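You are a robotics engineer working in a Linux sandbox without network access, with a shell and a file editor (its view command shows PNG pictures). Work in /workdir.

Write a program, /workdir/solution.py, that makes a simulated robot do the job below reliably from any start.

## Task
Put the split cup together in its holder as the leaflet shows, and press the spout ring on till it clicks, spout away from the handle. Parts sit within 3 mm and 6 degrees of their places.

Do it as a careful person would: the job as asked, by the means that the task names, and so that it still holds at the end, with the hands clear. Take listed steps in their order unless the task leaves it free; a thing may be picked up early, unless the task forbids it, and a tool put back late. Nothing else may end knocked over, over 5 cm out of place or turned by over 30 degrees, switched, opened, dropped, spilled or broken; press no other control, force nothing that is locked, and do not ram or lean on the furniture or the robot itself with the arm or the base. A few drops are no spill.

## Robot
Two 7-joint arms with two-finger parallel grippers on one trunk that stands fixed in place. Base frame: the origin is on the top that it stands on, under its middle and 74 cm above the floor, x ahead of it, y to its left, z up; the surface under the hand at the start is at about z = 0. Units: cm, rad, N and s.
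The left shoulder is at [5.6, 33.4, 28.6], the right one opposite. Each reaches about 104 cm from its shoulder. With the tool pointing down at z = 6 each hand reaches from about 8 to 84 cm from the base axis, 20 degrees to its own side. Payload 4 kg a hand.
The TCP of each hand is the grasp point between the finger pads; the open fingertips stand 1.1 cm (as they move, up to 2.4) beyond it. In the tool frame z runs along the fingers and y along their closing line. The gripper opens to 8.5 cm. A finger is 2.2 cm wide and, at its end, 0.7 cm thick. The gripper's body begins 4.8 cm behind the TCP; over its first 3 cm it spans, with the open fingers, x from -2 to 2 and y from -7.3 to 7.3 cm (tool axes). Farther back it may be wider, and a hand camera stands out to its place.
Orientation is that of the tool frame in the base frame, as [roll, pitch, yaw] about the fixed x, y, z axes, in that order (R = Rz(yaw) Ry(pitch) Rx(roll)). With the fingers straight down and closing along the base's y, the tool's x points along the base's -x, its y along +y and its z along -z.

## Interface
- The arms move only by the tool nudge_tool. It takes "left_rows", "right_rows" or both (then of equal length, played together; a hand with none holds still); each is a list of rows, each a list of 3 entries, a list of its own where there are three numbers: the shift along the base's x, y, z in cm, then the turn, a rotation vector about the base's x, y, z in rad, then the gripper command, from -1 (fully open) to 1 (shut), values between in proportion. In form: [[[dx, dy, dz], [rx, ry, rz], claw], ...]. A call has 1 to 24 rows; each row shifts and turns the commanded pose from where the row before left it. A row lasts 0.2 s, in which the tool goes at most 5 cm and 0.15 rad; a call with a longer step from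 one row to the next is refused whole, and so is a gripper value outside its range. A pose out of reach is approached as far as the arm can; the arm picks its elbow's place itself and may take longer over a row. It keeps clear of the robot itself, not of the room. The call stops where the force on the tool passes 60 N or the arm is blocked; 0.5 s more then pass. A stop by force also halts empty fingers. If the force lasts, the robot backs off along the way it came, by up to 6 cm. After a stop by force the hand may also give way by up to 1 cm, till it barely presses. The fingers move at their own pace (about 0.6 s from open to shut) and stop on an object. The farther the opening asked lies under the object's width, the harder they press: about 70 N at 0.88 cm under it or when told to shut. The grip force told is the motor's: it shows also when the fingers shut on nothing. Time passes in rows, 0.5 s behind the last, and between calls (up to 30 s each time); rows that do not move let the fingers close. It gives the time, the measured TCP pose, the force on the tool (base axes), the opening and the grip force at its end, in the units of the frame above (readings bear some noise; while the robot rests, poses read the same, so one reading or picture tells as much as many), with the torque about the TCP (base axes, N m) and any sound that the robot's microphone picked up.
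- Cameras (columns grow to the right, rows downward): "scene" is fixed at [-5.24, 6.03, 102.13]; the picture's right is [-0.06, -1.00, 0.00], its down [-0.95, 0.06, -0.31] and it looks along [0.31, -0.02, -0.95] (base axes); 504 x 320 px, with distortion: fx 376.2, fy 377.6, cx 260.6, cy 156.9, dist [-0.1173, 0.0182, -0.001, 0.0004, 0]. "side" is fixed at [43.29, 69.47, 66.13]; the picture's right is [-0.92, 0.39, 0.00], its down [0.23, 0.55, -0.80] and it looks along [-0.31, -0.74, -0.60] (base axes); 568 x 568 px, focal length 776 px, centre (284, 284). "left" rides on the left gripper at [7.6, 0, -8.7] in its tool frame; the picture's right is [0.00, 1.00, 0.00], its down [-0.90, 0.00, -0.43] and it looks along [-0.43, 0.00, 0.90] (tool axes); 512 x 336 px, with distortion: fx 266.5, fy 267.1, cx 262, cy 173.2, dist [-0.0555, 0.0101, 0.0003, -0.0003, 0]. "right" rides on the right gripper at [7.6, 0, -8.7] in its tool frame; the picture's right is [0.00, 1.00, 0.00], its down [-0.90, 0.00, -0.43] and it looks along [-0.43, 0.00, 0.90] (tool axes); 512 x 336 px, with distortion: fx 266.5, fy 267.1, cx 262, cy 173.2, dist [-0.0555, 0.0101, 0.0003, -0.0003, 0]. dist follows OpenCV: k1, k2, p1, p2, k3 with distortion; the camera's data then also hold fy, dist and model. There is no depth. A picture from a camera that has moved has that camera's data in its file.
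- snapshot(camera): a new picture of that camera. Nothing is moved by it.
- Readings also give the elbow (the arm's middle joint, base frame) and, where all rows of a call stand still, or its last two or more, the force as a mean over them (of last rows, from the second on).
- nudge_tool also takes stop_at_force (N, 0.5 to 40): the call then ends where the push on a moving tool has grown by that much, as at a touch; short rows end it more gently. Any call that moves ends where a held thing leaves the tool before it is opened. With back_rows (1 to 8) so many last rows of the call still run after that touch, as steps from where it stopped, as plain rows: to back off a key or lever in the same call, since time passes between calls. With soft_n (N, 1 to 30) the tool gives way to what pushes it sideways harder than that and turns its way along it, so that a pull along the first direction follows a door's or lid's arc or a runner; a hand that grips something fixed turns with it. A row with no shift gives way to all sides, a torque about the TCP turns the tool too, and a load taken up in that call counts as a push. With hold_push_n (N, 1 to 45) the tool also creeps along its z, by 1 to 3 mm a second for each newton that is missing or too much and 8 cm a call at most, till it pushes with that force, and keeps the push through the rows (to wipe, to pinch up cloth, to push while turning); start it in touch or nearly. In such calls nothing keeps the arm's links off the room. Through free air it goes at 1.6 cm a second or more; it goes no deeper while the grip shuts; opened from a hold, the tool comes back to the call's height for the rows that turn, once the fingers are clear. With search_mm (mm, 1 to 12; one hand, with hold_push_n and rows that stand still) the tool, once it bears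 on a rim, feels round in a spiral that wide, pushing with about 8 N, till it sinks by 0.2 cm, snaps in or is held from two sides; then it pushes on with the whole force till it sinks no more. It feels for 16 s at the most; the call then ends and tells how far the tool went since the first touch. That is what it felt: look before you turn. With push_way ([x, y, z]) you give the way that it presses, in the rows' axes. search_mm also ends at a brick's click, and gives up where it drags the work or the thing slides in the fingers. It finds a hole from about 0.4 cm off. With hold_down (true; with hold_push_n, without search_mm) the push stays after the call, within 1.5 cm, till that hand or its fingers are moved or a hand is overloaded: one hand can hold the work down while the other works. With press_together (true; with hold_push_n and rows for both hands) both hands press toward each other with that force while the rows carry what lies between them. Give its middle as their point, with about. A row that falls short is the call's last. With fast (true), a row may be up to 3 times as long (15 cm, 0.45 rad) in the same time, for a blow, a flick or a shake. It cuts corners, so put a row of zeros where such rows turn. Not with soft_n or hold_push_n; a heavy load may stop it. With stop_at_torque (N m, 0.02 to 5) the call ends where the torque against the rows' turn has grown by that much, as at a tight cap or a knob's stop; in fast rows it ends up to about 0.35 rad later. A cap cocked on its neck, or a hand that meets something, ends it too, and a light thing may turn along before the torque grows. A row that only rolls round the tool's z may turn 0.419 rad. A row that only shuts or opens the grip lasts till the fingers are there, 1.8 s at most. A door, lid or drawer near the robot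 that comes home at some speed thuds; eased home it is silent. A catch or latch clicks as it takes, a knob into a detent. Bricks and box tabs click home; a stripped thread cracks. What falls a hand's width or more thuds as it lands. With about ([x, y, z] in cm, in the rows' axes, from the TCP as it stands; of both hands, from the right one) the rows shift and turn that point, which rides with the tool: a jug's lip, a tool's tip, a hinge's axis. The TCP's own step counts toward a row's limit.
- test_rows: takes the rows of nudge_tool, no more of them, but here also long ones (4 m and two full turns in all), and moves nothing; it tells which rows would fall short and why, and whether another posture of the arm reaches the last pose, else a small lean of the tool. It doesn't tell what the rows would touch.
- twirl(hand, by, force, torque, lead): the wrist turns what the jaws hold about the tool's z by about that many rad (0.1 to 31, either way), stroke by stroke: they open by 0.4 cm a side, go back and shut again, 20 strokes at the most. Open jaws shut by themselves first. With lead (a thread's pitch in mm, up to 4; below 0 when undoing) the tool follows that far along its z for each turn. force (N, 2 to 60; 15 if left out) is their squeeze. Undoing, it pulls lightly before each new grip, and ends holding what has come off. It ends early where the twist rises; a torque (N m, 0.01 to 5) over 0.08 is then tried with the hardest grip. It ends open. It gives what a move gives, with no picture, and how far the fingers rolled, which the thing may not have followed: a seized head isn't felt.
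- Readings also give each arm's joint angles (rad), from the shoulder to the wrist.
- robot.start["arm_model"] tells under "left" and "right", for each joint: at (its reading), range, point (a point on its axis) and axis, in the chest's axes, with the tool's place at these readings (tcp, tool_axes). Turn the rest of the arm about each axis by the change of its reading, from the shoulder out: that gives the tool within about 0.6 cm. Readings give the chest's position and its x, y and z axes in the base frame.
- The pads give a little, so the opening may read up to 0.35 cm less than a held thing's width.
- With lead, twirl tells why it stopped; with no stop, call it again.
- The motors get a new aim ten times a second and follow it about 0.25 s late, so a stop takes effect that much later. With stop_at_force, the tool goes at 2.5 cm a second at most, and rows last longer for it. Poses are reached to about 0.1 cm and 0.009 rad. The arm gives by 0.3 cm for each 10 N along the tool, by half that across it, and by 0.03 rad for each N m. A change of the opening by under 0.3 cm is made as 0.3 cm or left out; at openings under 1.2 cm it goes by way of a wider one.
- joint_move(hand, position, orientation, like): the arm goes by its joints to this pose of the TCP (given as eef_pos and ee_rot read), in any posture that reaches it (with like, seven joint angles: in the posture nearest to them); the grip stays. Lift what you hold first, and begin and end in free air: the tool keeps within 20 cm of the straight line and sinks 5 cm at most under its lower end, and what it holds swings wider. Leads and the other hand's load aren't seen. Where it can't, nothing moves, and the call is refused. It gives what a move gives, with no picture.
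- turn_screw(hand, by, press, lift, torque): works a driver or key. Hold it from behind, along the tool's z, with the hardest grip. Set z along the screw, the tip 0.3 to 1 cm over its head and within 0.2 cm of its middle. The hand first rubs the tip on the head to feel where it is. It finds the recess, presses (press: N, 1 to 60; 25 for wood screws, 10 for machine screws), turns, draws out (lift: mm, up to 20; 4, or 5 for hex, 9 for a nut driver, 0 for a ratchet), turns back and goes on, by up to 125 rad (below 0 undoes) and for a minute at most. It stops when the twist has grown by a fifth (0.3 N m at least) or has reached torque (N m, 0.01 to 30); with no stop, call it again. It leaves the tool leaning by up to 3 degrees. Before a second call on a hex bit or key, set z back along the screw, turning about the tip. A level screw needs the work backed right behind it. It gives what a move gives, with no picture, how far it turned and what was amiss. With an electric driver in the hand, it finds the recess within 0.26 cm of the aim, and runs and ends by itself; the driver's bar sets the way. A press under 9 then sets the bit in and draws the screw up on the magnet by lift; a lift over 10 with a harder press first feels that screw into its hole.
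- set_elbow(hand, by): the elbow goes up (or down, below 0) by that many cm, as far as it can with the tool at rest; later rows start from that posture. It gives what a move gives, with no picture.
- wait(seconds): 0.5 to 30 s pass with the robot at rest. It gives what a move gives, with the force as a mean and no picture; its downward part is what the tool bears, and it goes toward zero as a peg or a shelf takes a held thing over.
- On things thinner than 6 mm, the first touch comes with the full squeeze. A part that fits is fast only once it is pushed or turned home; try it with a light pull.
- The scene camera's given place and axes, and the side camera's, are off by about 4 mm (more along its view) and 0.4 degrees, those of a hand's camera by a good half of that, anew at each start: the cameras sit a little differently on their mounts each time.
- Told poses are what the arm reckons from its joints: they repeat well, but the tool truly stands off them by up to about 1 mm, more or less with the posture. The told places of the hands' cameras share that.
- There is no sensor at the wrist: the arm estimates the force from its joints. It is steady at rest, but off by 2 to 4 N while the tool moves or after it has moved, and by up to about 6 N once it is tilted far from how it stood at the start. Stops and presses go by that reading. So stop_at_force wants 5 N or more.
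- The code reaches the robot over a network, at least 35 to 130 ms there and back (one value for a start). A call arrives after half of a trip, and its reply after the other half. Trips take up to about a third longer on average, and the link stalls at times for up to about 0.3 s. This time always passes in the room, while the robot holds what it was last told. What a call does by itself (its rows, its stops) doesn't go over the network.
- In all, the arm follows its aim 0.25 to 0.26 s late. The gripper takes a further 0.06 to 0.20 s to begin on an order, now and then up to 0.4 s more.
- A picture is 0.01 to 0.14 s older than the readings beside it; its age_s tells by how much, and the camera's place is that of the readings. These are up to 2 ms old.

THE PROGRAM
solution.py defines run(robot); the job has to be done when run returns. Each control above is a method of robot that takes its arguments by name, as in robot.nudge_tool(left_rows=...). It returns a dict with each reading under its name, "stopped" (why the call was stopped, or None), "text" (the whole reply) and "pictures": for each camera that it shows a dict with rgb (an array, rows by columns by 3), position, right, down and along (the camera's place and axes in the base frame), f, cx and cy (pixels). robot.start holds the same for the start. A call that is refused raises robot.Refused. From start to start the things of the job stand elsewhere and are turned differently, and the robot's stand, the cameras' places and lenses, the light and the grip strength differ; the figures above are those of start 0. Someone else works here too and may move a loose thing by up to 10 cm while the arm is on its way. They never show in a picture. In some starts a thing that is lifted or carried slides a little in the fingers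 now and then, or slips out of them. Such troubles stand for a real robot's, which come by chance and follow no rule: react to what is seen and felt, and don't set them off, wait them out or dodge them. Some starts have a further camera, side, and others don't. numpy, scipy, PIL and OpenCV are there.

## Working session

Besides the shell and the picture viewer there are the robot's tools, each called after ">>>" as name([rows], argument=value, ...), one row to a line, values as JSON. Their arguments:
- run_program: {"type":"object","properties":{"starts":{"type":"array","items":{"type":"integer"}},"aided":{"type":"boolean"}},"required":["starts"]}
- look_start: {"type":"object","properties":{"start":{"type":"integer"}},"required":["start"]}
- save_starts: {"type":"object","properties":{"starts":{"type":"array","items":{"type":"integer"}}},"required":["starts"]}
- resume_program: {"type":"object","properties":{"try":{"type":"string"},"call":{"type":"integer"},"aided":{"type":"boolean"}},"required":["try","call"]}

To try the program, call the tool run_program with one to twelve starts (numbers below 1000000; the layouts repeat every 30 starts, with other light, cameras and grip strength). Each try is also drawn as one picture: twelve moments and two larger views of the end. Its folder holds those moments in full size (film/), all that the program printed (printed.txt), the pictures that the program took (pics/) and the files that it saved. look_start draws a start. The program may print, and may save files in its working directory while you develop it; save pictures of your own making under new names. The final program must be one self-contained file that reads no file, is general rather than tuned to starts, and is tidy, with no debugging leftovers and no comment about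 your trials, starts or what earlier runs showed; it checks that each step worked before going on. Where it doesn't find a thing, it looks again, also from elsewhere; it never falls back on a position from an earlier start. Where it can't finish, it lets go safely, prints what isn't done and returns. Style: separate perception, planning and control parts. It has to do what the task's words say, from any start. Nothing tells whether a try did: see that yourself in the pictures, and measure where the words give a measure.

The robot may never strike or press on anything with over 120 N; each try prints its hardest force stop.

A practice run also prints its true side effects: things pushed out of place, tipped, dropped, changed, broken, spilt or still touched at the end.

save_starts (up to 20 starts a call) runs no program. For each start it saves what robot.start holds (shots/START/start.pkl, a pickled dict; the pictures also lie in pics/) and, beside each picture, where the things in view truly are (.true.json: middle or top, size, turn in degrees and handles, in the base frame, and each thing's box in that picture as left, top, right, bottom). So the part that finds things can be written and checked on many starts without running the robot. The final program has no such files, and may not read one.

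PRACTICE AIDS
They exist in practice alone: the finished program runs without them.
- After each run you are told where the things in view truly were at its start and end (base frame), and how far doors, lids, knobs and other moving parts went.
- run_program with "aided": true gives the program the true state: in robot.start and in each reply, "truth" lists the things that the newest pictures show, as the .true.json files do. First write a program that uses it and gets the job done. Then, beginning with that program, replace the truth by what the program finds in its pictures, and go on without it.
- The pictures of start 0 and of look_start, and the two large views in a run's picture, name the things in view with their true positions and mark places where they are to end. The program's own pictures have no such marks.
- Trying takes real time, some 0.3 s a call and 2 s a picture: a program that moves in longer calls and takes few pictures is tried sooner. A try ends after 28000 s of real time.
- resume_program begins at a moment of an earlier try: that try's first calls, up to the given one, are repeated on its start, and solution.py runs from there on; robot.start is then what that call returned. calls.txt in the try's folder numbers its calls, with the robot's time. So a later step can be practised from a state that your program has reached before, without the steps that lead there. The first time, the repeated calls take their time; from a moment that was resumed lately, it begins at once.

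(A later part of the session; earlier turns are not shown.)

```bash
cd /workdir && cat src/c_vision.py
```

```text
# =====================================================================================
# Perception
# =====================================================================================

# Middle and half width of the hue in degrees, then least and most saturation.
COLOURS = {"wood": (32, 17, 0.15, 0.58), "yellow": (43, 18, 0.6, 2), "pink": (348, 30, 0.33, 2),
           "blue": (238, 24, 0.34, 2), "teal": (177, 17, 0.33, 2)}
STEP = 0.5


def ramp(values, middle, width):
    return np.clip((values - middle) / width + 0.5, 0, 1)


def balanced(rgb):
    """The picture with the colour cast taken out, so that the table is grey."""
    image = rgb.astype(np.float32) + 4
    pixels = image[::4, ::4].reshape(-1, 3)
    usable = (pixels.min(1) > 50) & (pixels.max(1) < 254)
    if usable.sum() < 100:
        return image
    chroma = np.log(pixels[usable] / pixels[usable][:, 1:2])
    chroma = chroma[np.abs(chroma).max(1) < max(0.4, np.median(np.abs(chroma).max(1)))]
    counts, reds, blues = np.histogram2d(chroma[:, 0], chroma[:, 2], 40, [(-0.4, 0.4)] * 2)
    red, blue = np.unravel_index(cv2.GaussianBlur(counts, (0, 0), 1.0).argmax(), counts.shape)
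    return image / np.exp([reds[red] + 0.01, 0, blues[blue] + 0.01]).astype(np.float32)


class View:
    """One picture, with its camera's lens and place."""

    def __init__(self, picture, tool=None, opening=None):
        self.image = balanced(picture["rgb"])
        self.focal = np.array([picture["f"], picture.get("fy", picture["f"])])
        self.centre = np.array([picture["cx"], picture["cy"]])
        self.lens = np.array(picture.get("dist", np.zeros(5)), float)
        self.told = np.eye(4)
        axes = np.column_stack([picture["right"], picture["down"], picture["along"]])
        self.told[:3, :3] = Rotation.from_matrix(axes).as_matrix()
        self.told[:3, 3] = picture["position"]
        self.camera, self.tool = self.told, tool
        self.fingers = [] if tool is None else [Body(Shape(finger_solids(opening), 5), tool)]
        self._hsv = cv2.cvtColor(cv2.GaussianBlur(self.image, (0, 0), 0.5) / 255, cv2.COLOR_RGB2HSV)
        self._maps = {}

    def correct(self, mount):
        """Allow for how the camera truly sits on its mount."""
        self.camera = self.told @ mount
        return self

    def colour(self, name):
        """How much each pixel has the named colour, from 0 to 1."""
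        if name not in self._maps:
            middle, half, least, most = COLOURS[name]
            hue, saturation, value = cv2.split(self._hsv)
            off = np.abs((hue - middle + 180) % 360 - 180)
            self._maps[name] = (ramp(-off, -half, 8) * ramp(saturation, least, 0.4 * min(least, 0.35))
                                * ramp(-saturation, -most, 0.1) * ramp(value, 0.07, 0.04))
        return self._maps[name]

    def pixels(self, local):
        """Pixels of points given in the camera's frame."""
        depth = np.maximum(local[..., 2], 1e-3)
        x, y = np.clip(local[..., 0] / depth, -1.6, 1.6), np.clip(local[..., 1] / depth, -1.6, 1.6)
        k1, k2, p1, p2, k3 = self.lens
        r2 = x * x + y * y
        scale = 1 + r2 * (k1 + r2 * (k2 + r2 * k3))
        bent = np.stack([x * scale + 2 * p1 * x * y + p2 * (r2 + 2 * x * x),
                         y * scale + p1 * (r2 + 2 * y * y) + 2 * p2 * x * y], -1)
        return bent * self.focal + self.centre

    def project(self, points):
        return self.pixels(apply(inverse(self.camera), points))

    def on_level(self, pixels, height):
        """The points at this height that the pixels show, and their depths."""
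        matrix = np.array([[self.focal[0], 0, self.centre[0]], [0, self.focal[1], self.centre[1]], [0, 0, 1]])
        rays = cv2.undistortPoints(np.reshape(pixels, (-1, 1, 2)).astype(float), matrix, self.lens)[:, 0]
        rays = np.column_stack([rays, np.ones(len(rays))]) @ self.camera[:3, :3].T
        depths = (height - self.camera[2, 3]) / np.minimum(rays[:, 2], -1e-3)
        return self.camera[:3, 3] + rays * depths[:, None], depths

    def inside(self, pixels, border=0):
        size = np.array(self.image.shape[1::-1])
        return np.all((pixels >= border) & (pixels <= size - 1 - border), -1)

    def unhidden(self, points, others=(), colour=None):
        """Which points have no finger or other body before them, and none of that colour behind."""
        clear = np.ones(len(points), bool)
        for margin, group in ((0.3, self.fingers), (0.15, others)):
            for body in group:
                back = inverse(body.frame)
                hit = body.shape.first_hit(apply(back, self.camera[:3, 3]), apply(back, points), margin)
                clear &= np.isinf(hit) if colour and body.colour == colour else hit > 1
        return clear


def sample(image, pixels):
    pixels = pixels.astype(np.float32)
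    return cv2.remap(image, pixels[..., 0], pixels[..., 1], cv2.INTER_LINEAR,
                     borderMode=cv2.BORDER_REPLICATE)


def steepest_fall(profiles, allowed):
    """Index, with a fraction, and size of the steepest fall in each row."""
    offsets = np.arange(-4, 5)
    kernel = (-offsets * np.exp(-0.5 * (offsets * STEP / 0.6) ** 2)).astype(np.float32)
    fall = cv2.filter2D(profiles.astype(np.float32), -1, kernel[None] / kernel[:4].sum(),
                        borderType=cv2.BORDER_REPLICATE)
    peak = np.zeros(fall.shape, bool)
    peak[:, 1:-1] = (fall[:, 1:-1] >= fall[:, :-2]) & (fall[:, 1:-1] > fall[:, 2:])
    merit = fall * peak * allowed
    best = np.clip(merit.argmax(1), 1, fall.shape[1] - 2)
    rows = np.arange(len(fall))
    before, at, after = (fall[rows, best + k] for k in (-1, 0, 1))
    fraction = np.clip(0.5 * (before - after) / np.minimum(before - 2 * at + after, -1e-9), -0.5, 0.5)
    return best + fraction, np.where(merit.max(1) > 0, at, 0)


class Outline:
    """The silhouette of a coloured shape."""

    def __init__(self, shape, colour, others=()):
        self.shape, self.colour, self.others = shape, colour, others

    def edges(self, view, eye):
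        return self.shape.outline(eye, 1 / view.focal[0])

    def locate(self, view, lines, offsets, reach):
        """Along each line of pixels, where the colour ends, and whether it clearly does."""
        rows = np.arange(len(lines))[:, None]
        kernel = np.array([[1, 1, 1, 1, 0, 0, 0, -1, -1, -1, -1]], np.float32) / 4
        drop = cv2.filter2D(sample(view.colour(self.colour), lines), -1, kernel,
                            borderType=cv2.BORDER_REPLICATE)
        rough = (drop * (np.abs(offsets) <= reach) * (1 - 0.4 * (offsets / reach) ** 2)).argmax(1)
        rough = np.clip(rough, 6, len(offsets) - 7)[:, None]
        colours = sample(view.image, lines)
        inner = colours[rows, rough + np.arange(-6, -3)].mean(1)
        outer = unit(colours[rows, rough + np.arange(4, 7)].mean(1) + 8)
        own = unit(inner - np.sum(inner * outer, 1, keepdims=True) * outer)
        near = np.abs(np.arange(len(offsets)) - rough) <= 4
        index, size = steepest_fall(np.sum(colours * own[:, None], 2), near)
        return offsets[0] + index * STEP, (drop[rows, rough][:, 0] > 0.4) & (size > 1.5)


class Rim:
    """The middle line of the cup's rim, which is lighter than what lies to either side."""

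    def __init__(self, others=()):
        self.others, self.colour = others, None

    def edges(self, view, eye):
        radial = revolve([(1, 0)], np.arange(180) * 2 * np.pi / 180)
        return radial * RIM_MIDDLE + UP * CUP_RIM, np.cross(UP, radial), radial

    def locate(self, view, lines, offsets, reach):
        light = sample(view.image, lines).min(2)
        kernel = np.array([[-1, -1, -1, 0, 0, 2, 2, 2, 0, 0, -1, -1, -1]], np.float32)
        ridge = cv2.filter2D(light, -1, kernel, borderType=cv2.BORDER_REPLICATE)
        crest = (ridge * (np.abs(offsets) <= reach) * (1 - 0.4 * (offsets / reach) ** 2)).argmax(1)
        steps = np.arange(len(offsets)) - crest[:, None]
        outer, fall = steepest_fall(light, (steps >= 0) & (steps <= 6))
        inner, rise = steepest_fall(-light, (steps <= 0) & (steps >= -6))
        return offsets[0] + (inner + outer) / 2 * STEP, np.minimum(rise, fall) > 0.04 * light.max(1)


class Match:
    """A model's edge points, each paired with the edge found beside it in a picture."""

    def __init__(self, model, view, frame, camera, reach):
        self.view = view
        to_camera = inverse(camera) @ frame
        points, tangents, out = model.edges(view, inverse(to_camera)[:3, 3])
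        at, ahead, outside = (view.pixels(apply(to_camera, points + 0.02 * way))
                              for way in (0, tangents, out))
        normals = unit((ahead - at)[:, ::-1] * [1, -1])
        normals *= np.sign(np.sum(normals * (outside - at), 1))[:, None]
        seen = view.inside(at, 4)
        seen[seen] = view.unhidden(apply(view.camera @ to_camera, points[seen]), model.others, model.colour)
        points, at, normals = points[seen], at[seen], normals[seen]
        self.expected = len(points)
        shift, found = np.zeros(0), np.zeros(0, bool)
        if self.expected:
            offsets = np.arange(-reach - 3, reach + 3.01, STEP)
            lines = at[:, None] + offsets[None, :, None] * normals[:, None]
            shift, found = model.locate(view, lines, offsets, reach)
        self.points, self.normals = points[found], normals[found]
        self.targets = at[found] + shift[found, None] * self.normals

    def errors(self, frame, camera):
        at = self.view.pixels(apply(inverse(camera) @ frame, self.points))
        return np.sum((at - self.targets) * self.normals, 1)


class Fit:
    """Numbers that make models' edges fall on the pictures' edges.

    items are (model, view) pairs; place(x) gives a (model pose, camera pose) pair for each.
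    spread says how far from zero each number is expected to lie. Afterwards x holds the numbers,
    support the share of each item's edge points that was confirmed and count their number.
    """

    def __init__(self, items, place, spread, reaches=(8, 5, 3, 2, 2), start=None):
        spread = np.asarray(spread, float)
        self.x = np.zeros(len(spread)) if start is None else np.array(start, float)
        for reach in reaches:
            self.matches = [Match(model, view, *poses, reach)
                            for (model, view), poses in zip(items, place(self.x))]
            for scale in (reach / 2, reach / 3, reach / 4, reach / 5):
                self._descend(place, spread, scale)
        self.places = place(self.x)
        self.count = np.array([np.sum(np.abs(match.errors(*poses)) < 1.0)
                               for match, poses in zip(self.matches, self.places)])
        self.expected = np.array([match.expected for match in self.matches])
        self.support = self.count / np.maximum(self.expected, 1)

    def _errors(self, places):
        return np.concatenate([match.errors(*poses) for match, poses in zip(self.matches, places)])

    def _descend(self, place, spread, scale):
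        errors = self._errors(place(self.x))
        slopes = np.column_stack([(self._errors(place(self.x + 1e-4 * axis)) - errors) / 1e-4
                                  for axis in np.eye(len(self.x))])
        weights = 1 / (1 + (errors / scale) ** 2) ** 2 / max(1.0, scale) ** 2
        stiffness = slopes.T @ (slopes * weights[:, None]) + np.diag(spread ** -2)
        self.x = self.x - np.linalg.solve(stiffness, slopes.T @ (weights * errors) + self.x / spread ** 2)
        self.doubt = np.sqrt(np.diag(np.linalg.inv(stiffness)))
```

```bash
cd /workdir && cat src/d_finding.py src/e_scene.py
```

```text
# --- Finding things anywhere on the table. ---------------------------------------------

TABLE_LOW, TABLE_HIGH = np.array([-8.0, -55.0]), np.array([68.0, 55.0])

# How far a thing's shift and turn may be from what is expected.
ON_TABLE = (1.0, 1.0, 0.05, 1e-3, 1e-3, 0.15)
IN_RACK = (0.3, 0.3, 0.05, 0.02, 0.02, 0.05)

# Coloured spots of the leaflet's print: along its y, and up the sheet.
LEAFLET_SPOTS = {"teal": [(12.7, 10.4), (12.7, 8.8), (11.2, 13.4), (5.3, 7.5), (7.3, 9.0), (-4.3, 7.1),
                          (-1.2, 8.3), (-7.2, 8.6), (-9.1, 8.9), (-11.3, 6.6), (-17.4, 6.6), (-14.4, 3.8),
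                          (-14.4, 9.4)],
                 "yellow": [(6.0, 21.2), (4.2, 22.3)], "pink": [(-4.0, 21.5), (-6.0, 22.0)],
                 "blue": [(-14.2, 21.8), (-15.6, 20.6)]}


def leaflet_match(views, places, blur):
    """How well the print is seen for each (x, y, yaw) of the leaflet."""
    cos, sin = np.cos(places[:, 2:]), np.sin(places[:, 2:])
    total = np.zeros(len(places))
    for colour, spots in LEAFLET_SPOTS.items():
        x, y, z = np.array([LEAFLET_SLOPE * up + (0, along, 0) for along, up in spots]).T
        points = np.stack([places[:, :1] + cos * x - sin * y, places[:, 1:2] + sin * x + cos * y,
                           z + 0 * cos], -1)
        for view in views:
            spread = blur * view.focal[0] / view.camera[2, 3]
            seen = np.sqrt(cv2.GaussianBlur(view.colour(colour), (0, 0), spread).clip(0))
            pixels = view.project(points)
            total += np.sum((sample(seen, pixels) - 0.2) * view.inside(pixels), 1)
    return total


def find_leaflet(views):
    def best_of(xs, ys, yaws, blur):
        places = np.stack(np.meshgrid(xs, ys, yaws), -1).reshape(-1, 3)
        match = leaflet_match(views, places, blur)
        return places[match.argmax()], match.max()

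    (x, y, yaw), _ = best_of(np.arange(20, 70, 1.4), np.arange(-35, 35, 1.4), np.arange(-0.6, 0.61, 0.1), 0.8)
    steps = np.linspace(-1, 1, 11)
    (x, y, yaw), match = best_of(x + 1.5 * steps, y + 1.5 * steps, yaw + 0.12 * steps, 0.35)
    return upright(x, y, yaw) if match > 5 else None


def patches(view, colour, height, least_area, others):
    """Patches of a colour over the table: middle point, pixels a cm and half size in pixels."""
    _, _, stats, _ = cv2.connectedComponentsWithStats(
        cv2.morphologyEx((view.colour(colour) > 0.5).astype(np.uint8), cv2.MORPH_CLOSE, np.ones((3, 3))))
    if len(stats) < 2:
        return []
    halves = stats[1:, 2:4] / 2
    points, depths = view.on_level(stats[1:, :2] + halves - 0.5, height)
    scales = view.focal[0] / depths
    keep = (stats[1:, 4] / scales ** 2 > least_area) & view.unhidden(points, others)
    keep &= np.all((points[:, :2] > TABLE_LOW) & (points[:, :2] < TABLE_HIGH), 1)
    return list(zip(points[keep], scales[keep], halves[keep]))


def slide_outline(view, shape, frame, tint, scale, half):
    """The best level shift of a placed shape's outline over a colour map, and its contrast."""
    points, _, out = shape.outline(apply(inverse(frame), view.camera[:3, 3]), 1 / view.focal[0])
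    middle = apply(frame, (shape.low + shape.high) / 2)
    centre = view.project(middle)
    offset = max(0.28, 1.4 / scale)
    inner, outer = (view.project(apply(frame, points + side * offset * out)) - centre for side in (-1, 1))
    if len(points) < 10 or np.abs(outer).max() > 300:
        return 0.0, frame
    radius = np.abs(np.vstack([inner, outer])).max(0).astype(int) + 2
    kernel = np.zeros(2 * radius[::-1] + 1, np.float32)
    for pixels, sign in ((inner, 1), (outer, -1)):
        np.add.at(kernel, tuple((pixels + radius).round().astype(int).T[::-1]), sign / len(points))
    play = (np.abs(half - radius) + 1.5 * scale).astype(int)
    window = cv2.getRectSubPix(tint, tuple(2 * (radius + play) + 1), tuple(centre))
    _, contrast, _, best = cv2.minMaxLoc(cv2.matchTemplate(window, kernel, cv2.TM_CCORR))
    found, _ = view.on_level(centre + best - play, middle[2])
    return contrast, shifted(frame, found[0] - middle)


def guess_poses(view, shape, colour, rests, others, near=None):
    """(contrast, pose) guesses for a shape that rests in one of these poses, shifted over the table."""
    guesses = []
    middle = (shape.low + shape.high) / 2
    least_area = 0.07 * np.prod(np.sort(shape.high - shape.low)[1:])
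    for point, scale, half in patches(view, colour, apply(rests[0], middle)[2], least_area, others):
        if near is not None and np.linalg.norm(point[:2] - near[:2]) > 16:
            continue
        tint = cv2.GaussianBlur(view.colour(colour), (0, 0), max(0.6, 0.15 * scale))
        for rest in rests:
            frame = shifted(rest, (point - apply(rest, middle)) * (1, 1, 0))
            guesses.append(slide_outline(view, shape, frame, tint, scale, half))
    return guesses


def turned(rest, span=2 * np.pi, step=0.175):
    count = int(round(span / step))
    return [upright(0, 0, span * n / count) @ rest for n in range(count)]


def best_distinct(rated, count, alike):
    """The best (merit, pose) pairs, leaving out those that are like a better one."""
    kept = []
    for merit, frame in sorted(rated, key=lambda pair: -pair[0]):
        if len(kept) < count and not any(alike(*gap_between(frame, other)) for _, other in kept):
            kept.append((merit, frame))
    return kept


def fit_pose(models, views, frame, spread=ON_TABLE, reaches=(5, 3, 2)):
    """Shift and turn a thing to fit the views: the share of its edges found, and its pose."""
    items = [(model, view) for model in models for view in views]

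    def place(x):
        moved = nudged(frame, x)
        return [(moved, view.camera) for _, view in items]

    fit = Fit(items, place, spread, reaches)
    return fit.count.sum() / max(fit.expected.sum(), 40), fit.places[0][0]


def find_resting(views, shape, colour, rests, others, near=None):
    """(merit, pose) pairs for a shape on the table, the best first."""
    guesses = [guess for view in views for guess in guess_poses(view, shape, colour, rests, others, near)]
    guesses = best_distinct([guess for guess in guesses if guess[0] > 0.2], 8,
                            lambda distance, angle: distance < 2 and angle < 0.4)
    fits = [fit_pose([Outline(shape, colour, others)], views, frame) for _, frame in guesses]
    return best_distinct(fits, 3, lambda distance, angle: distance < 1.5)


def find_cup(views, others):
    """The cup's pose: its holder gives the place, the block under its rail the direction."""
    found = []
    for _, holder in find_resting(views, HOLDER, "wood", turned(np.eye(4), np.pi / 2), others):
        models = [Outline(HOLDER, "wood", others + [Body(CUP, holder)]), Rim()]
        fits = [fit_pose(models, [view], holder, (1, 1, 0.3, 1e-4, 1e-4, 0.15)) for view in views]
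        found.append((np.mean(sorted(merit for merit, _ in fits)[-2:]), holder))
    merit, holder = max(found, key=lambda pair: pair[0], default=(0, None))
    if merit < 0.5:
        return None

    def wood_at_block(cup):
        points = apply(cup, [(x, -5.95, RAIL_FOOT) for x in (-0.7, 0, 0.7)])
        shares = [sample(view.colour("wood"), view.project(points)[None]).mean() for view in views
                  if view.inside(view.project(points)).all()
                  and view.unhidden(points, [Body(CUP_BODY, cup)]).all()]
        return np.mean(shares) if shares else 0.5

    return min((holder @ quarter for quarter in turned(np.eye(4), step=np.pi / 2)), key=wood_at_block)


def find_rack(views, others, near=None):
    found = find_resting(views, RACK, "wood", turned(np.eye(4), np.pi), others, near)
    return found[0][1] if found and found[0][0] > 0.3 else None


def find_racked(views, rack, kind):
    """(merit, pose) pairs for dividers of this kind in the rack's slots, the best first."""
    model = Outline(kind.shape, kind.colour, [Body(RACK, rack)])
    spread = (0.2, 0.2, 0.03, 0.01, 0.01, 0.02)
    fits = [fit_pose([model], views, rack @ pose((x, 0, RACK_FLOOR)), spread, (4, 2)) for x in RACK_SLOTS]
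    return sorted(fits, key=lambda pair: -pair[0])


def calibrate(views, cup, others):
    """From views round the cup: the cup's pose and the camera's mount, or None if they do not fit."""
    models = [Outline(HOLDER, "wood", others + [Body(CUP, cup)]), Rim(others)]
    items = [(model, view) for view in views for model in models]

    def place(x):
        moved, mount = cup @ upright(*x[:3]), pose(x[3:6], x[6:])
        return [(moved, view.told @ mount) for _, view in items]

    fit = Fit(items, place, (1, 1, 0.1, 0.25, 0.25, 0.35, 0.005, 0.005, 0.005), (12, 8, 5, 3, 2, 2))
    if np.sum(fit.support[::2] > 0.6) < 2:
        return None
    return fit.places[0][0], pose(fit.x[3:6], fit.x[6:])


# --- What is known about the table. ----------------------------------------------------

@dataclass(eq=False)
class Part:
    """where is None while the part is in a hand or has not been found."""
    kind: Kind
    where: np.ndarray = None
    racked: bool = False
    placed: bool = False


class Scene:
    def __init__(self):
        self.leaflet = self.cup = self.rack = None
        self.parts = [Part(kind) for kind, _ in STEPS]

    def bodies(self, *without):
        """All that is known to stand about, but for the given parts and shapes."""
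        things = [Body(LEAFLET, self.leaflet), Body(HOLDER, self.cup, "wood"), Body(CUP, self.cup),
                  Body(RACK, self.rack, "wood")]
        things += [Body(part.kind.shape, part.where, part.kind.colour)
                   for part in self.parts if part not in without]
        return ROBOT + [body for body in things if body.frame is not None and body.shape not in without]

    def loose(self, kind=None):
        return [part for part in self.parts if not part.placed and kind in (None, part.kind)]

    def find_parts(self, views):
        """Find the rack and every part that is not yet on the cup."""
        for part in self.loose():
            part.where, part.racked = None, False
        self.rack = find_rack(views, self.bodies(RACK))
        for kind in DIVIDERS:
            if self.rack is not None and self.loose(kind):
                for part, (merit, frame) in zip(self.loose(kind), find_racked(views, self.rack, kind)):
                    if merit > 0.12:
                        part.where, part.racked = frame, True
        for part in reversed(self.loose()):
            if part.where is None:
                merit, frame = self._search(part, views)
                part.where = frame if merit > 0.3 else None

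    def _search(self, part, views, near=None):
        kind = part.kind
        found = find_resting(views, kind.shape, kind.colour, turned(np.eye(4)), self.bodies(part), near)
        return found[0] if found else (0.0, None)

    def follow_part(self, part, view, search):
        """Bring a part's pose up to date from a close view; False if it is not seen there."""
        model = Outline(part.kind.shape, part.kind.colour, self.bodies(part))
        fits = [fit_pose([model], [view], part.where, IN_RACK if part.racked else ON_TABLE, (8, 5, 3, 2, 2))]
        if search and not part.racked:
            fits.append(self._search(part, [view], part.where[:3, 3]))
        merit, frame = max(fits, key=lambda pair: pair[0])
        log("FOLLOW", part.kind.name, [round(float(m), 2) for m, _ in fits], vec(frame), "was", vec(part.where))  # DEV
        if merit > 0.5:
            part.where = frame
        return merit > 0.5

    def sight_held(self, view, cup, kind, held, opening, play):
        """One view of a held part over the cup: the cup's pose, the part's pose in the tool and
        the share of the part's edges found. play is how far the part may have slid."""
        pivot = pose((0, 0, fingertip(opening) - 0.6))
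        others = self.bodies(HOLDER) + [Body(kind.shape, view.tool @ held)]
        rim_others = [body for body in others if body.shape is not CUP]
        models = [Outline(HOLDER, "wood", others), Rim(rim_others),
                  Outline(kind.shape, kind.colour, self.bodies(CUP))]

        def place(x):
            moved = cup @ pose(x[:3], x[3:6])
            slid = view.tool @ pivot @ pose(x[6:9], x[9:]) @ inverse(pivot) @ held
            return [(moved, view.camera), (moved, view.camera), (slid, view.camera)]

        fit = Fit([(model, view) for model in models], place,
                  np.concatenate([(0.08, 0.08, 0.08, 0.002, 0.002, 0.004), play]))
        log("AIM", vec(inverse(fit.places[0][0]) @ fit.places[2][0]), "x", fit.x, fit.support.round(2), fit.count, "doubt", fit.doubt[6:])  # DEV
        return fit.places[0][0], inverse(view.tool) @ fit.places[2][0], fit.support[2]

    def sight_placed(self, part, view, frame):
        """The share of a part's edges found near this pose on the cup, and how far above it it is."""
        model = Outline(part.kind.shape, part.kind.colour, self.bodies(part, CUP) + [Body(CUP_BODY, self.cup)])
        fit = Fit([(model, view)], lambda x: [(nudged(frame, x), view.camera)],
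                  (0.04, 0.04, 0.5, 0.005, 0.005, 0.02), (8, 5, 3, 2))
        log("PLACED", part.kind.name, fit.support, fit.count, fit.x)  # DEV
        return fit.support[0], fit.x[2]
```

```bash
cd /workdir && cat src/f_planning.py src/g_control.py
```

```text
# =====================================================================================
# Planning
# =====================================================================================

DOWN = np.diag([-1.0, 1.0, -1.0, 1.0])
WRIST = (0, 0, -31.0)
TWIST_LIMIT = 2.75
CLEAR = 3.0
FAR_LOOK, NEAR_LOOK, HOVER = 10.0, 3.5, 12.5


def tool_pose(at, yaw, lean=0.0):
    """Fingers down. At yaw 0 the camera is on the -x side; a lean tips the wrist away from it."""
    return pose(at, (0, 0, yaw)) @ pose(turn=(0, lean, 0)) @ DOWN


def backed(tool, by):
    return tool @ pose((0, 0, -by))


def at_height(frame, z):
    return shifted(frame, UP * (z - frame[2, 3]))


PARKED = {"left": tool_pose((32, 42, 38), np.pi), "right": tool_pose((32, -42, 38), np.pi)}

# Two rounds of places from which the hand cameras see the whole table.
STATIONS = [[("right", tool_pose((26, -32, 38), np.pi / 2)), ("right", tool_pose((38, -8, 38), np.pi, 0.2)),
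             ("left", tool_pose((26, 28, 38), -np.pi / 2)), ("left", tool_pose((24, 8, 38), np.pi))],
            [("left", tool_pose((42, 22, 38), np.pi, 0.2)), ("left", tool_pose((16, 10, 38), -np.pi / 2)),
             ("right", tool_pose((42, -26, 38), np.pi, 0.2)), ("right", tool_pose((16, -12, 38), np.pi / 2)),
             ("right", tool_pose((30, 0, 38), np.pi / 2))]]


# --- Ways for a hand. ------------------------------------------------------------------

def heading_and_tilt(tool):
    """A tool's orientation as a turn about the vertical after a tilt about a level axis."""
    turn = Rotation.from_matrix((tool @ DOWN)[:3, :3])
    yaw = wrap(2 * np.arctan2(*turn.as_quat()[2:]))
    return yaw, (Rotation.from_rotvec(-yaw * UP) * turn).as_rotvec()


def bearing(side, tool):
    """Direction of the wrist from its arm's shoulder."""
    x, y, _ = apply(tool, WRIST) - SHOULDERS[side]
    return np.arctan2(y, x)


def twist_of(side, tool):
    """About how far the last joint stands from the middle of its range."""
    return wrap(heading_and_tilt(tool)[0] - bearing(side, tool) + np.pi)


def turn_for(side, start, twist, goal):
    """The change of heading from start to goal that keeps the last joint within its range."""
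    return twist_of(side, goal) - twist + wrap(bearing(side, goal) - bearing(side, start))


def strain(side, tool):
    """Zero for a pose that an arm reaches with ease, infinite for one that it can't."""
    reach = np.linalg.norm(apply(tool, WRIST) - SHOULDERS[side])
    nearness = max((31 - reach) / 5.5, (reach - 66) / 7, (abs(twist_of(side, tool)) - 2) / (TWIST_LIMIT - 2))
    return np.inf if nearness > 1 else max(nearness, 0) ** 2


def between(start, goal, turn=None, step=4.0, swing=0.13):
    """Poses along a straight move, without the first; turn is the change of heading."""
    (yaw, tilt), (last_yaw, last_tilt) = heading_and_tilt(start), heading_and_tilt(goal)
    turn = wrap(last_yaw - yaw) if turn is None else turn
    shift = goal[:3, 3] - start[:3, 3]
    angle = np.hypot(turn, np.linalg.norm(last_tilt - tilt) * 1.2)
    count = max(1, int(np.ceil(max(np.linalg.norm(shift) / step, angle / swing))))
    return [pose(start[:3, 3] + share * shift, (yaw + share * turn) * UP)
            @ pose(turn=tilt + share * (last_tilt - tilt)) @ DOWN
            for share in np.arange(1, count + 1) / count]


def gap(body, other):
    """Room between two bodies, up to CLEAR."""
    relative = inverse(other.frame) @ body.frame
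    return min(other.shape.nearest(apply(relative, body.shape.points), CLEAR),
               body.shape.nearest(apply(inverse(relative), other.shape.points), CLEAR))


def room_for(load, tool, obstacles):
    """Least room between the obstacles or the table and the load, whose poses are in the tool frame."""
    room = CLEAR
    for carried in load:
        body = Body(carried.shape, tool @ carried.frame)
        corners = apply(body.frame, body.shape.corners)
        low, high = corners.min(0) - CLEAR, corners.max(0) + CLEAR
        room = min(room, corners[:, 2].min())
        for other in obstacles:
            theirs = apply(other.frame, other.shape.corners)
            if np.all(theirs.min(0) < high) and np.all(theirs.max(0) > low):
                room = min(room, gap(body, other))
    return room


def empty_hand(opening):
    return [Body(gripper(opening), np.eye(4))]


def routes(side, start, twist, goal, load, obstacles, step):
    """Ways from start to goal that keep clear of the obstacles, lowest first."""
    turn = turn_for(side, start, twist, goal)
    ends = min(room_for(load, start, obstacles), room_for(load, goal, obstacles))
    level = max(start[2, 3], goal[2, 3])
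    for height in [level + rise for rise in (0, 4, 8, 13, 19, 26, 34) if level + rise < 50]:
        first, last = at_height(start, height), at_height(goal, height)
        across = between(first, last, turn, step)
        if any(room_for(load, tool, obstacles) < 1.5 for tool in [first] + across):
            continue
        rise, fall = (between(a, b, 0, step) if abs(a[2, 3] - b[2, 3]) > 0.01 else []
                      for a, b in ((start, first), (last, goal)))
        if all(room_for(load, tool, obstacles) >= min(ends, 1.0) - 0.3 for tool in rise + fall):
            yield rise + across + fall


# --- Grips. ----------------------------------------------------------------------------

# tool is the tool's pose in the part's frame; width is the part's between the pads.
Grip = namedtuple("Grip", "tool width opening cost")
Plan = namedtuple("Plan", "cost side part grip goal")
LEANS = np.linspace(-0.8, 0.8, 9)
LET_GO = 1.0


def pinch(point, depth, yaw, lean, width, opening, cost=0.0):
    """A grip whose fingertips reach by depth past the point."""
    tool = backed(tool_pose(point, yaw, lean), fingertip(width) - depth)
    return Grip(tool, width, opening, cost + 4 * lean ** 2)


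def tab_grips():
    return [pinch((0, 0, DIVIDER_BODY + 1.0 + 0.2 * abs(lean)), 0.55, yaw, lean, TAB_WIDTH, 4.2)
            for yaw in (0, np.pi) for lean in LEANS]


def handle_grips():
    across = [pinch((0, 0.7 + 0.6 * abs(lean), 4.2), 1.6, yaw, lean, 1.45, opening, cost + (4 - opening) / 3)
              for yaw, cost in ((np.pi / 2, 0.0), (-np.pi / 2, 0.1)) for lean in LEANS for opening in (4, 2.8)]
    along = [pinch((0, 0, 3.6), 1.1, yaw, lean, 4.38, 6.2) for yaw in (0, np.pi) for lean in LEANS]
    return across + along


def collar_grips():
    return [pinch(apply(upright(0, 0, angle), (0, 4.48, 2.0 + 0.45 * abs(lean))), 0.6, angle + yaw, lean,
                  0.4, 2.2, 0.3 * abs(angle))
            for angle in np.linspace(-2.4, 2.4, 13) for yaw in (0, np.pi) for lean in LEANS[1:-1]]


GRIPS = {**dict.fromkeys(DIVIDERS, tab_grips()), HANDLE: handle_grips(), RING: collar_grips()}


def pick_cost(part, grip, obstacles):
    """What it costs, in tight room and poor sight, to take a part with this grip."""
    tool = part.where @ grip.tool
    room = min(room_for(empty_hand(grip.opening), backed(tool, by), obstacles)
               for by in (0, NEAR_LOOK, FAR_LOOK))
    alike = [apply(inverse(tool), body.frame[:3, 3]) for body in obstacles if body.colour == part.kind.colour]
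    blends = any(-5 < x < 0 and abs(y) < 3 for x, y, _ in alike)
    return np.inf if room < 0.3 else 2 * max(0, 1.3 - room) + 0.5 * blends


def plans(scene, parts, goals):
    """Ways to take one of the parts to one of the goals in a single grip, the best first."""
    found = []
    for part in parts:
        obstacles = scene.bodies(part)
        for grip in GRIPS[part.kind]:
            pick, options = part.where @ grip.tool, []
            for goal in goals:
                tools = (pick, backed(pick, FAR_LOOK), goal @ grip.tool, at_height(goal, HOVER) @ grip.tool)
                strains = {side: sum(strain(side, tool) for tool in tools) for side in SHOULDERS}
                if (np.isfinite(min(strains.values()))
                        and room_for(empty_hand(grip.width + LET_GO), goal @ grip.tool, obstacles) > 0.1):
                    options += [(cost, side, goal) for side, cost in strains.items()]
            cost = grip.cost + pick_cost(part, grip, obstacles) if options else np.inf
            found += [Plan(cost + more, side, part, grip, goal) for more, side, goal in options]
    return sorted((plan for plan in found if np.isfinite(plan.cost)), key=lambda plan: plan.cost)


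def free_spots(obstacles, count):
    """Places on the table with room round them and in good reach of both hands, the best first."""
    spots = np.array([(x, y, 1.0) for x in range(16, 50, 2) for y in range(-30, 31, 2)])
    room = np.min([body.shape.distance(apply(inverse(body.frame), spots)) for body in obstacles], 0)
    reach = np.linalg.norm(spots[:, None, :2] - np.array(list(SHOULDERS.values()))[:, :2], axis=2)
    merit = np.minimum(room, 11) - 0.4 * np.maximum(26 - reach.min(1), 0) - 0.15 * np.maximum(reach.max(1) - 55, 0)
    return spots[np.argsort(-merit)[:count], :2]


def resting_goals(scene, part):
    """Upright poses for a part on free places of the table."""
    return [upright(x, y, yaw) for x, y in free_spots(scene.bodies(part), 1)
            for yaw in np.arange(6) * np.pi / 3]


def centred(held, grip):
    """A part's pose in the tool after the closing fingers have pushed it between them."""
    planned = inverse(grip.tool)
    turn = turn_between(planned, held) * (0, 1, 0)
    shift = apply(held, grip.tool[:3, 3]) * (1, 0, 1)
    return pose(shift, turn) @ planned


def plan_paths(plan, start, twist):
    """The legs of a plan in outline, for asking the arm whether it reaches along them."""
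    pick, put = plan.part.where @ plan.grip.tool, plan.goal @ plan.grip.tool
    look, level = backed(pick, FAR_LOOK), at_height(plan.goal, HOVER + 2) @ plan.grip.tool
    lifted, high = at_height(pick, level[2, 3]), at_height(look, max(look[2, 3], start[2, 3]))
    return [between(start, high, turn_for(plan.side, start, twist, high)), [look, pick, lifted],
            between(lifted, level, turn_for(plan.side, lifted, twist_of(plan.side, lifted), level)), [put]]


# --- Poses over the cup. ---------------------------------------------------------------

PRESS_OPENING = 8.3


def over_cup(side, cup, twist):
    """A pose from which the hand's camera sees the cup and its holder from close by."""
    tool = tool_pose(apply(cup, (0, 0, 20)), 0)
    return tool_pose(tool[:3, 3], bearing(side, tool) + np.pi + twist)


def press_poses(scene, ring):
    """(side, tool pose in the cup) pairs with a fingertip on the collar at either side, the best first."""
    height = RING_RESTS + RING_TOP + fingertip(PRESS_OPENING)
    tools = [tool_pose((0, 0, height), yaw + skew) for yaw in (np.pi / 2, -np.pi / 2) for skew in (0, 0.6, -0.6)]
    rated = [(strain(side, scene.cup @ tool) + 0.5 * abs(tool[0, 0]), side, tool)
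             for side in SHOULDERS for tool in tools
             if room_for(empty_hand(PRESS_OPENING), scene.cup @ tool, scene.bodies(ring)) > 0.3]
    return [(side, tool) for cost, side, tool in sorted(rated, key=lambda row: row[0]) if np.isfinite(cost)]


# =====================================================================================
# Control
# =====================================================================================


class Trouble(Exception):
    """A step did not go as planned; the job looks again and tries anew."""


class Link:
    """The robot and its latest readings."""

    def __init__(self, robot):
        self.robot, self.readings = robot, dict(robot.start)
        self.snapped = False

    def call(self, name, **arguments):
        try:
            reply = getattr(self.robot, name)(**arguments)
        except self.robot.Refused as refusal:
            raise Trouble(f"{name} was refused: {refusal}")
        self.readings.update(reply)
        self.snapped |= any(line.startswith("heard") and ("snap" in line or "click" in line)
                            for line in reply.get("text", "").splitlines())
        return reply

    def picture(self, camera):
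        return self.call("snapshot", camera=camera)["pictures"][camera]


class Hand:
    """One arm with its gripper and camera.

    aim is the commanded pose of the tool, part what the hand holds and held that part's pose in
    the tool. mount corrects the camera's told place; cup is the cup's pose as this hand sees it.
    """

    def __init__(self, link, side):
        self.link, self.side = link, side
        self.claw = 1 - 2 * min(self.opening / FULL_OPENING, 1.0)
        self.aim, self.mount, self.cup = self.tool, np.eye(4), None
        self.part = self.held = None

    def _read(self, name):
        return np.array(self.link.readings[f"{self.side}_{name}"], float)

    @property
    def tool(self):
        return pose(self._read("eef_pos"), Rotation.from_euler("xyz", self._read("ee_rot")).as_rotvec())

    @property
    def opening(self):
        return float(self._read("width"))

    @property
    def force(self):
        return self._read("force")

    @property
    def twist(self):
        joint = self._read("joint angles")[6] * (1 if self.side == "right" else -1)
        return joint + wrap(twist_of(self.side, self.tool) - joint)

    def _rows(self, path):
        return [[(b[:3, 3] - a[:3, 3]).tolist(), turn_between(a, b).tolist(), self.claw]
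                for a, b in zip([self.aim] + path, path)]

    def can_follow(self, *paths):
        """Whether the arm reaches along these paths, one after the other."""
        most = 24 // len(paths)
        keys = [tool for path in paths for tool in path[::-1][::-(-len(path) // most)][::-1]]
        try:
            reply = self.link.call("test_rows", **{self.side + "_rows": self._rows(keys)})
        except Trouble:
            return False
        return "fall short" not in reply["text"]

    def follow(self, path, **options):
        """Go through the poses; gives the reason if the arm stopped early."""
        for first in range(0, len(path), 24):
            piece = path[first:first + 24]
            reply = self.link.call("nudge_tool", **{self.side + "_rows": self._rows(piece)}, **options)
            stopped = reply["stopped"] or ("out of reach" if "out of reach" in reply["text"] else None)
            self.aim = self.tool if stopped else piece[-1]
            if self.part is not None and self.opening < 0.15:
                name, self.part = self.part.kind.name, None
                raise Trouble(f"the {name} slipped out of the fingers")
            if stopped:
                return stopped
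        return None

    def move(self, goal, step=3.0, **options):
        return self.follow(between(self.aim, goal, step=step), **options)

    def reach(self, goal, step=3.0, **options):
        """A straight move that has to arrive."""
        stopped = self.move(goal, step, **options)
        if stopped:
            raise Trouble(f"the {self.side} hand was stopped: {stopped}")

    def settle(self, goal, point=(0, 0, 0), within=0.03, tries=4):
        """Small steps until a point that rides with the tool stands over its place at the goal."""
        for _ in range(tries):
            error = apply(goal, point) - apply(self.tool, point)
            if np.linalg.norm(error[:2]) < within and abs(error[2]) < 0.12:
                break
            self.follow([shifted(self.aim, 0.8 * error)])

    def route_to(self, goal, obstacles):
        load = empty_hand(self.opening) + ([Body(self.part.kind.shape, self.held)] if self.part else [])
        for path in routes(self.side, self.aim, self.twist, goal, load, obstacles, 3.0 if self.part else 4.0):
            if self.can_follow(path):
                return path
        return None

    def travel(self, goal, obstacles):
        path = self.route_to(goal, obstacles)
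        if path is None:
            raise Trouble(f"the {self.side} hand has no way to {goal[:3, 3].round(1)}")
        stopped = self.follow(path)
        distance, angle = gap_between(self.tool, goal)
        if distance > 0.6 or angle > 0.05:
            raise Trouble(f"the {self.side} hand did not arrive: {stopped}")

    def set_opening(self, width):
        claw = float(np.clip(1 - 2 * width / FULL_OPENING, -1, 1))
        if abs(claw - self.claw) > 0.01:
            self.claw = claw
            self.follow([self.aim])

    def look(self):
        return View(self.link.picture(self.side), self.tool, self.opening).correct(self.mount)
```

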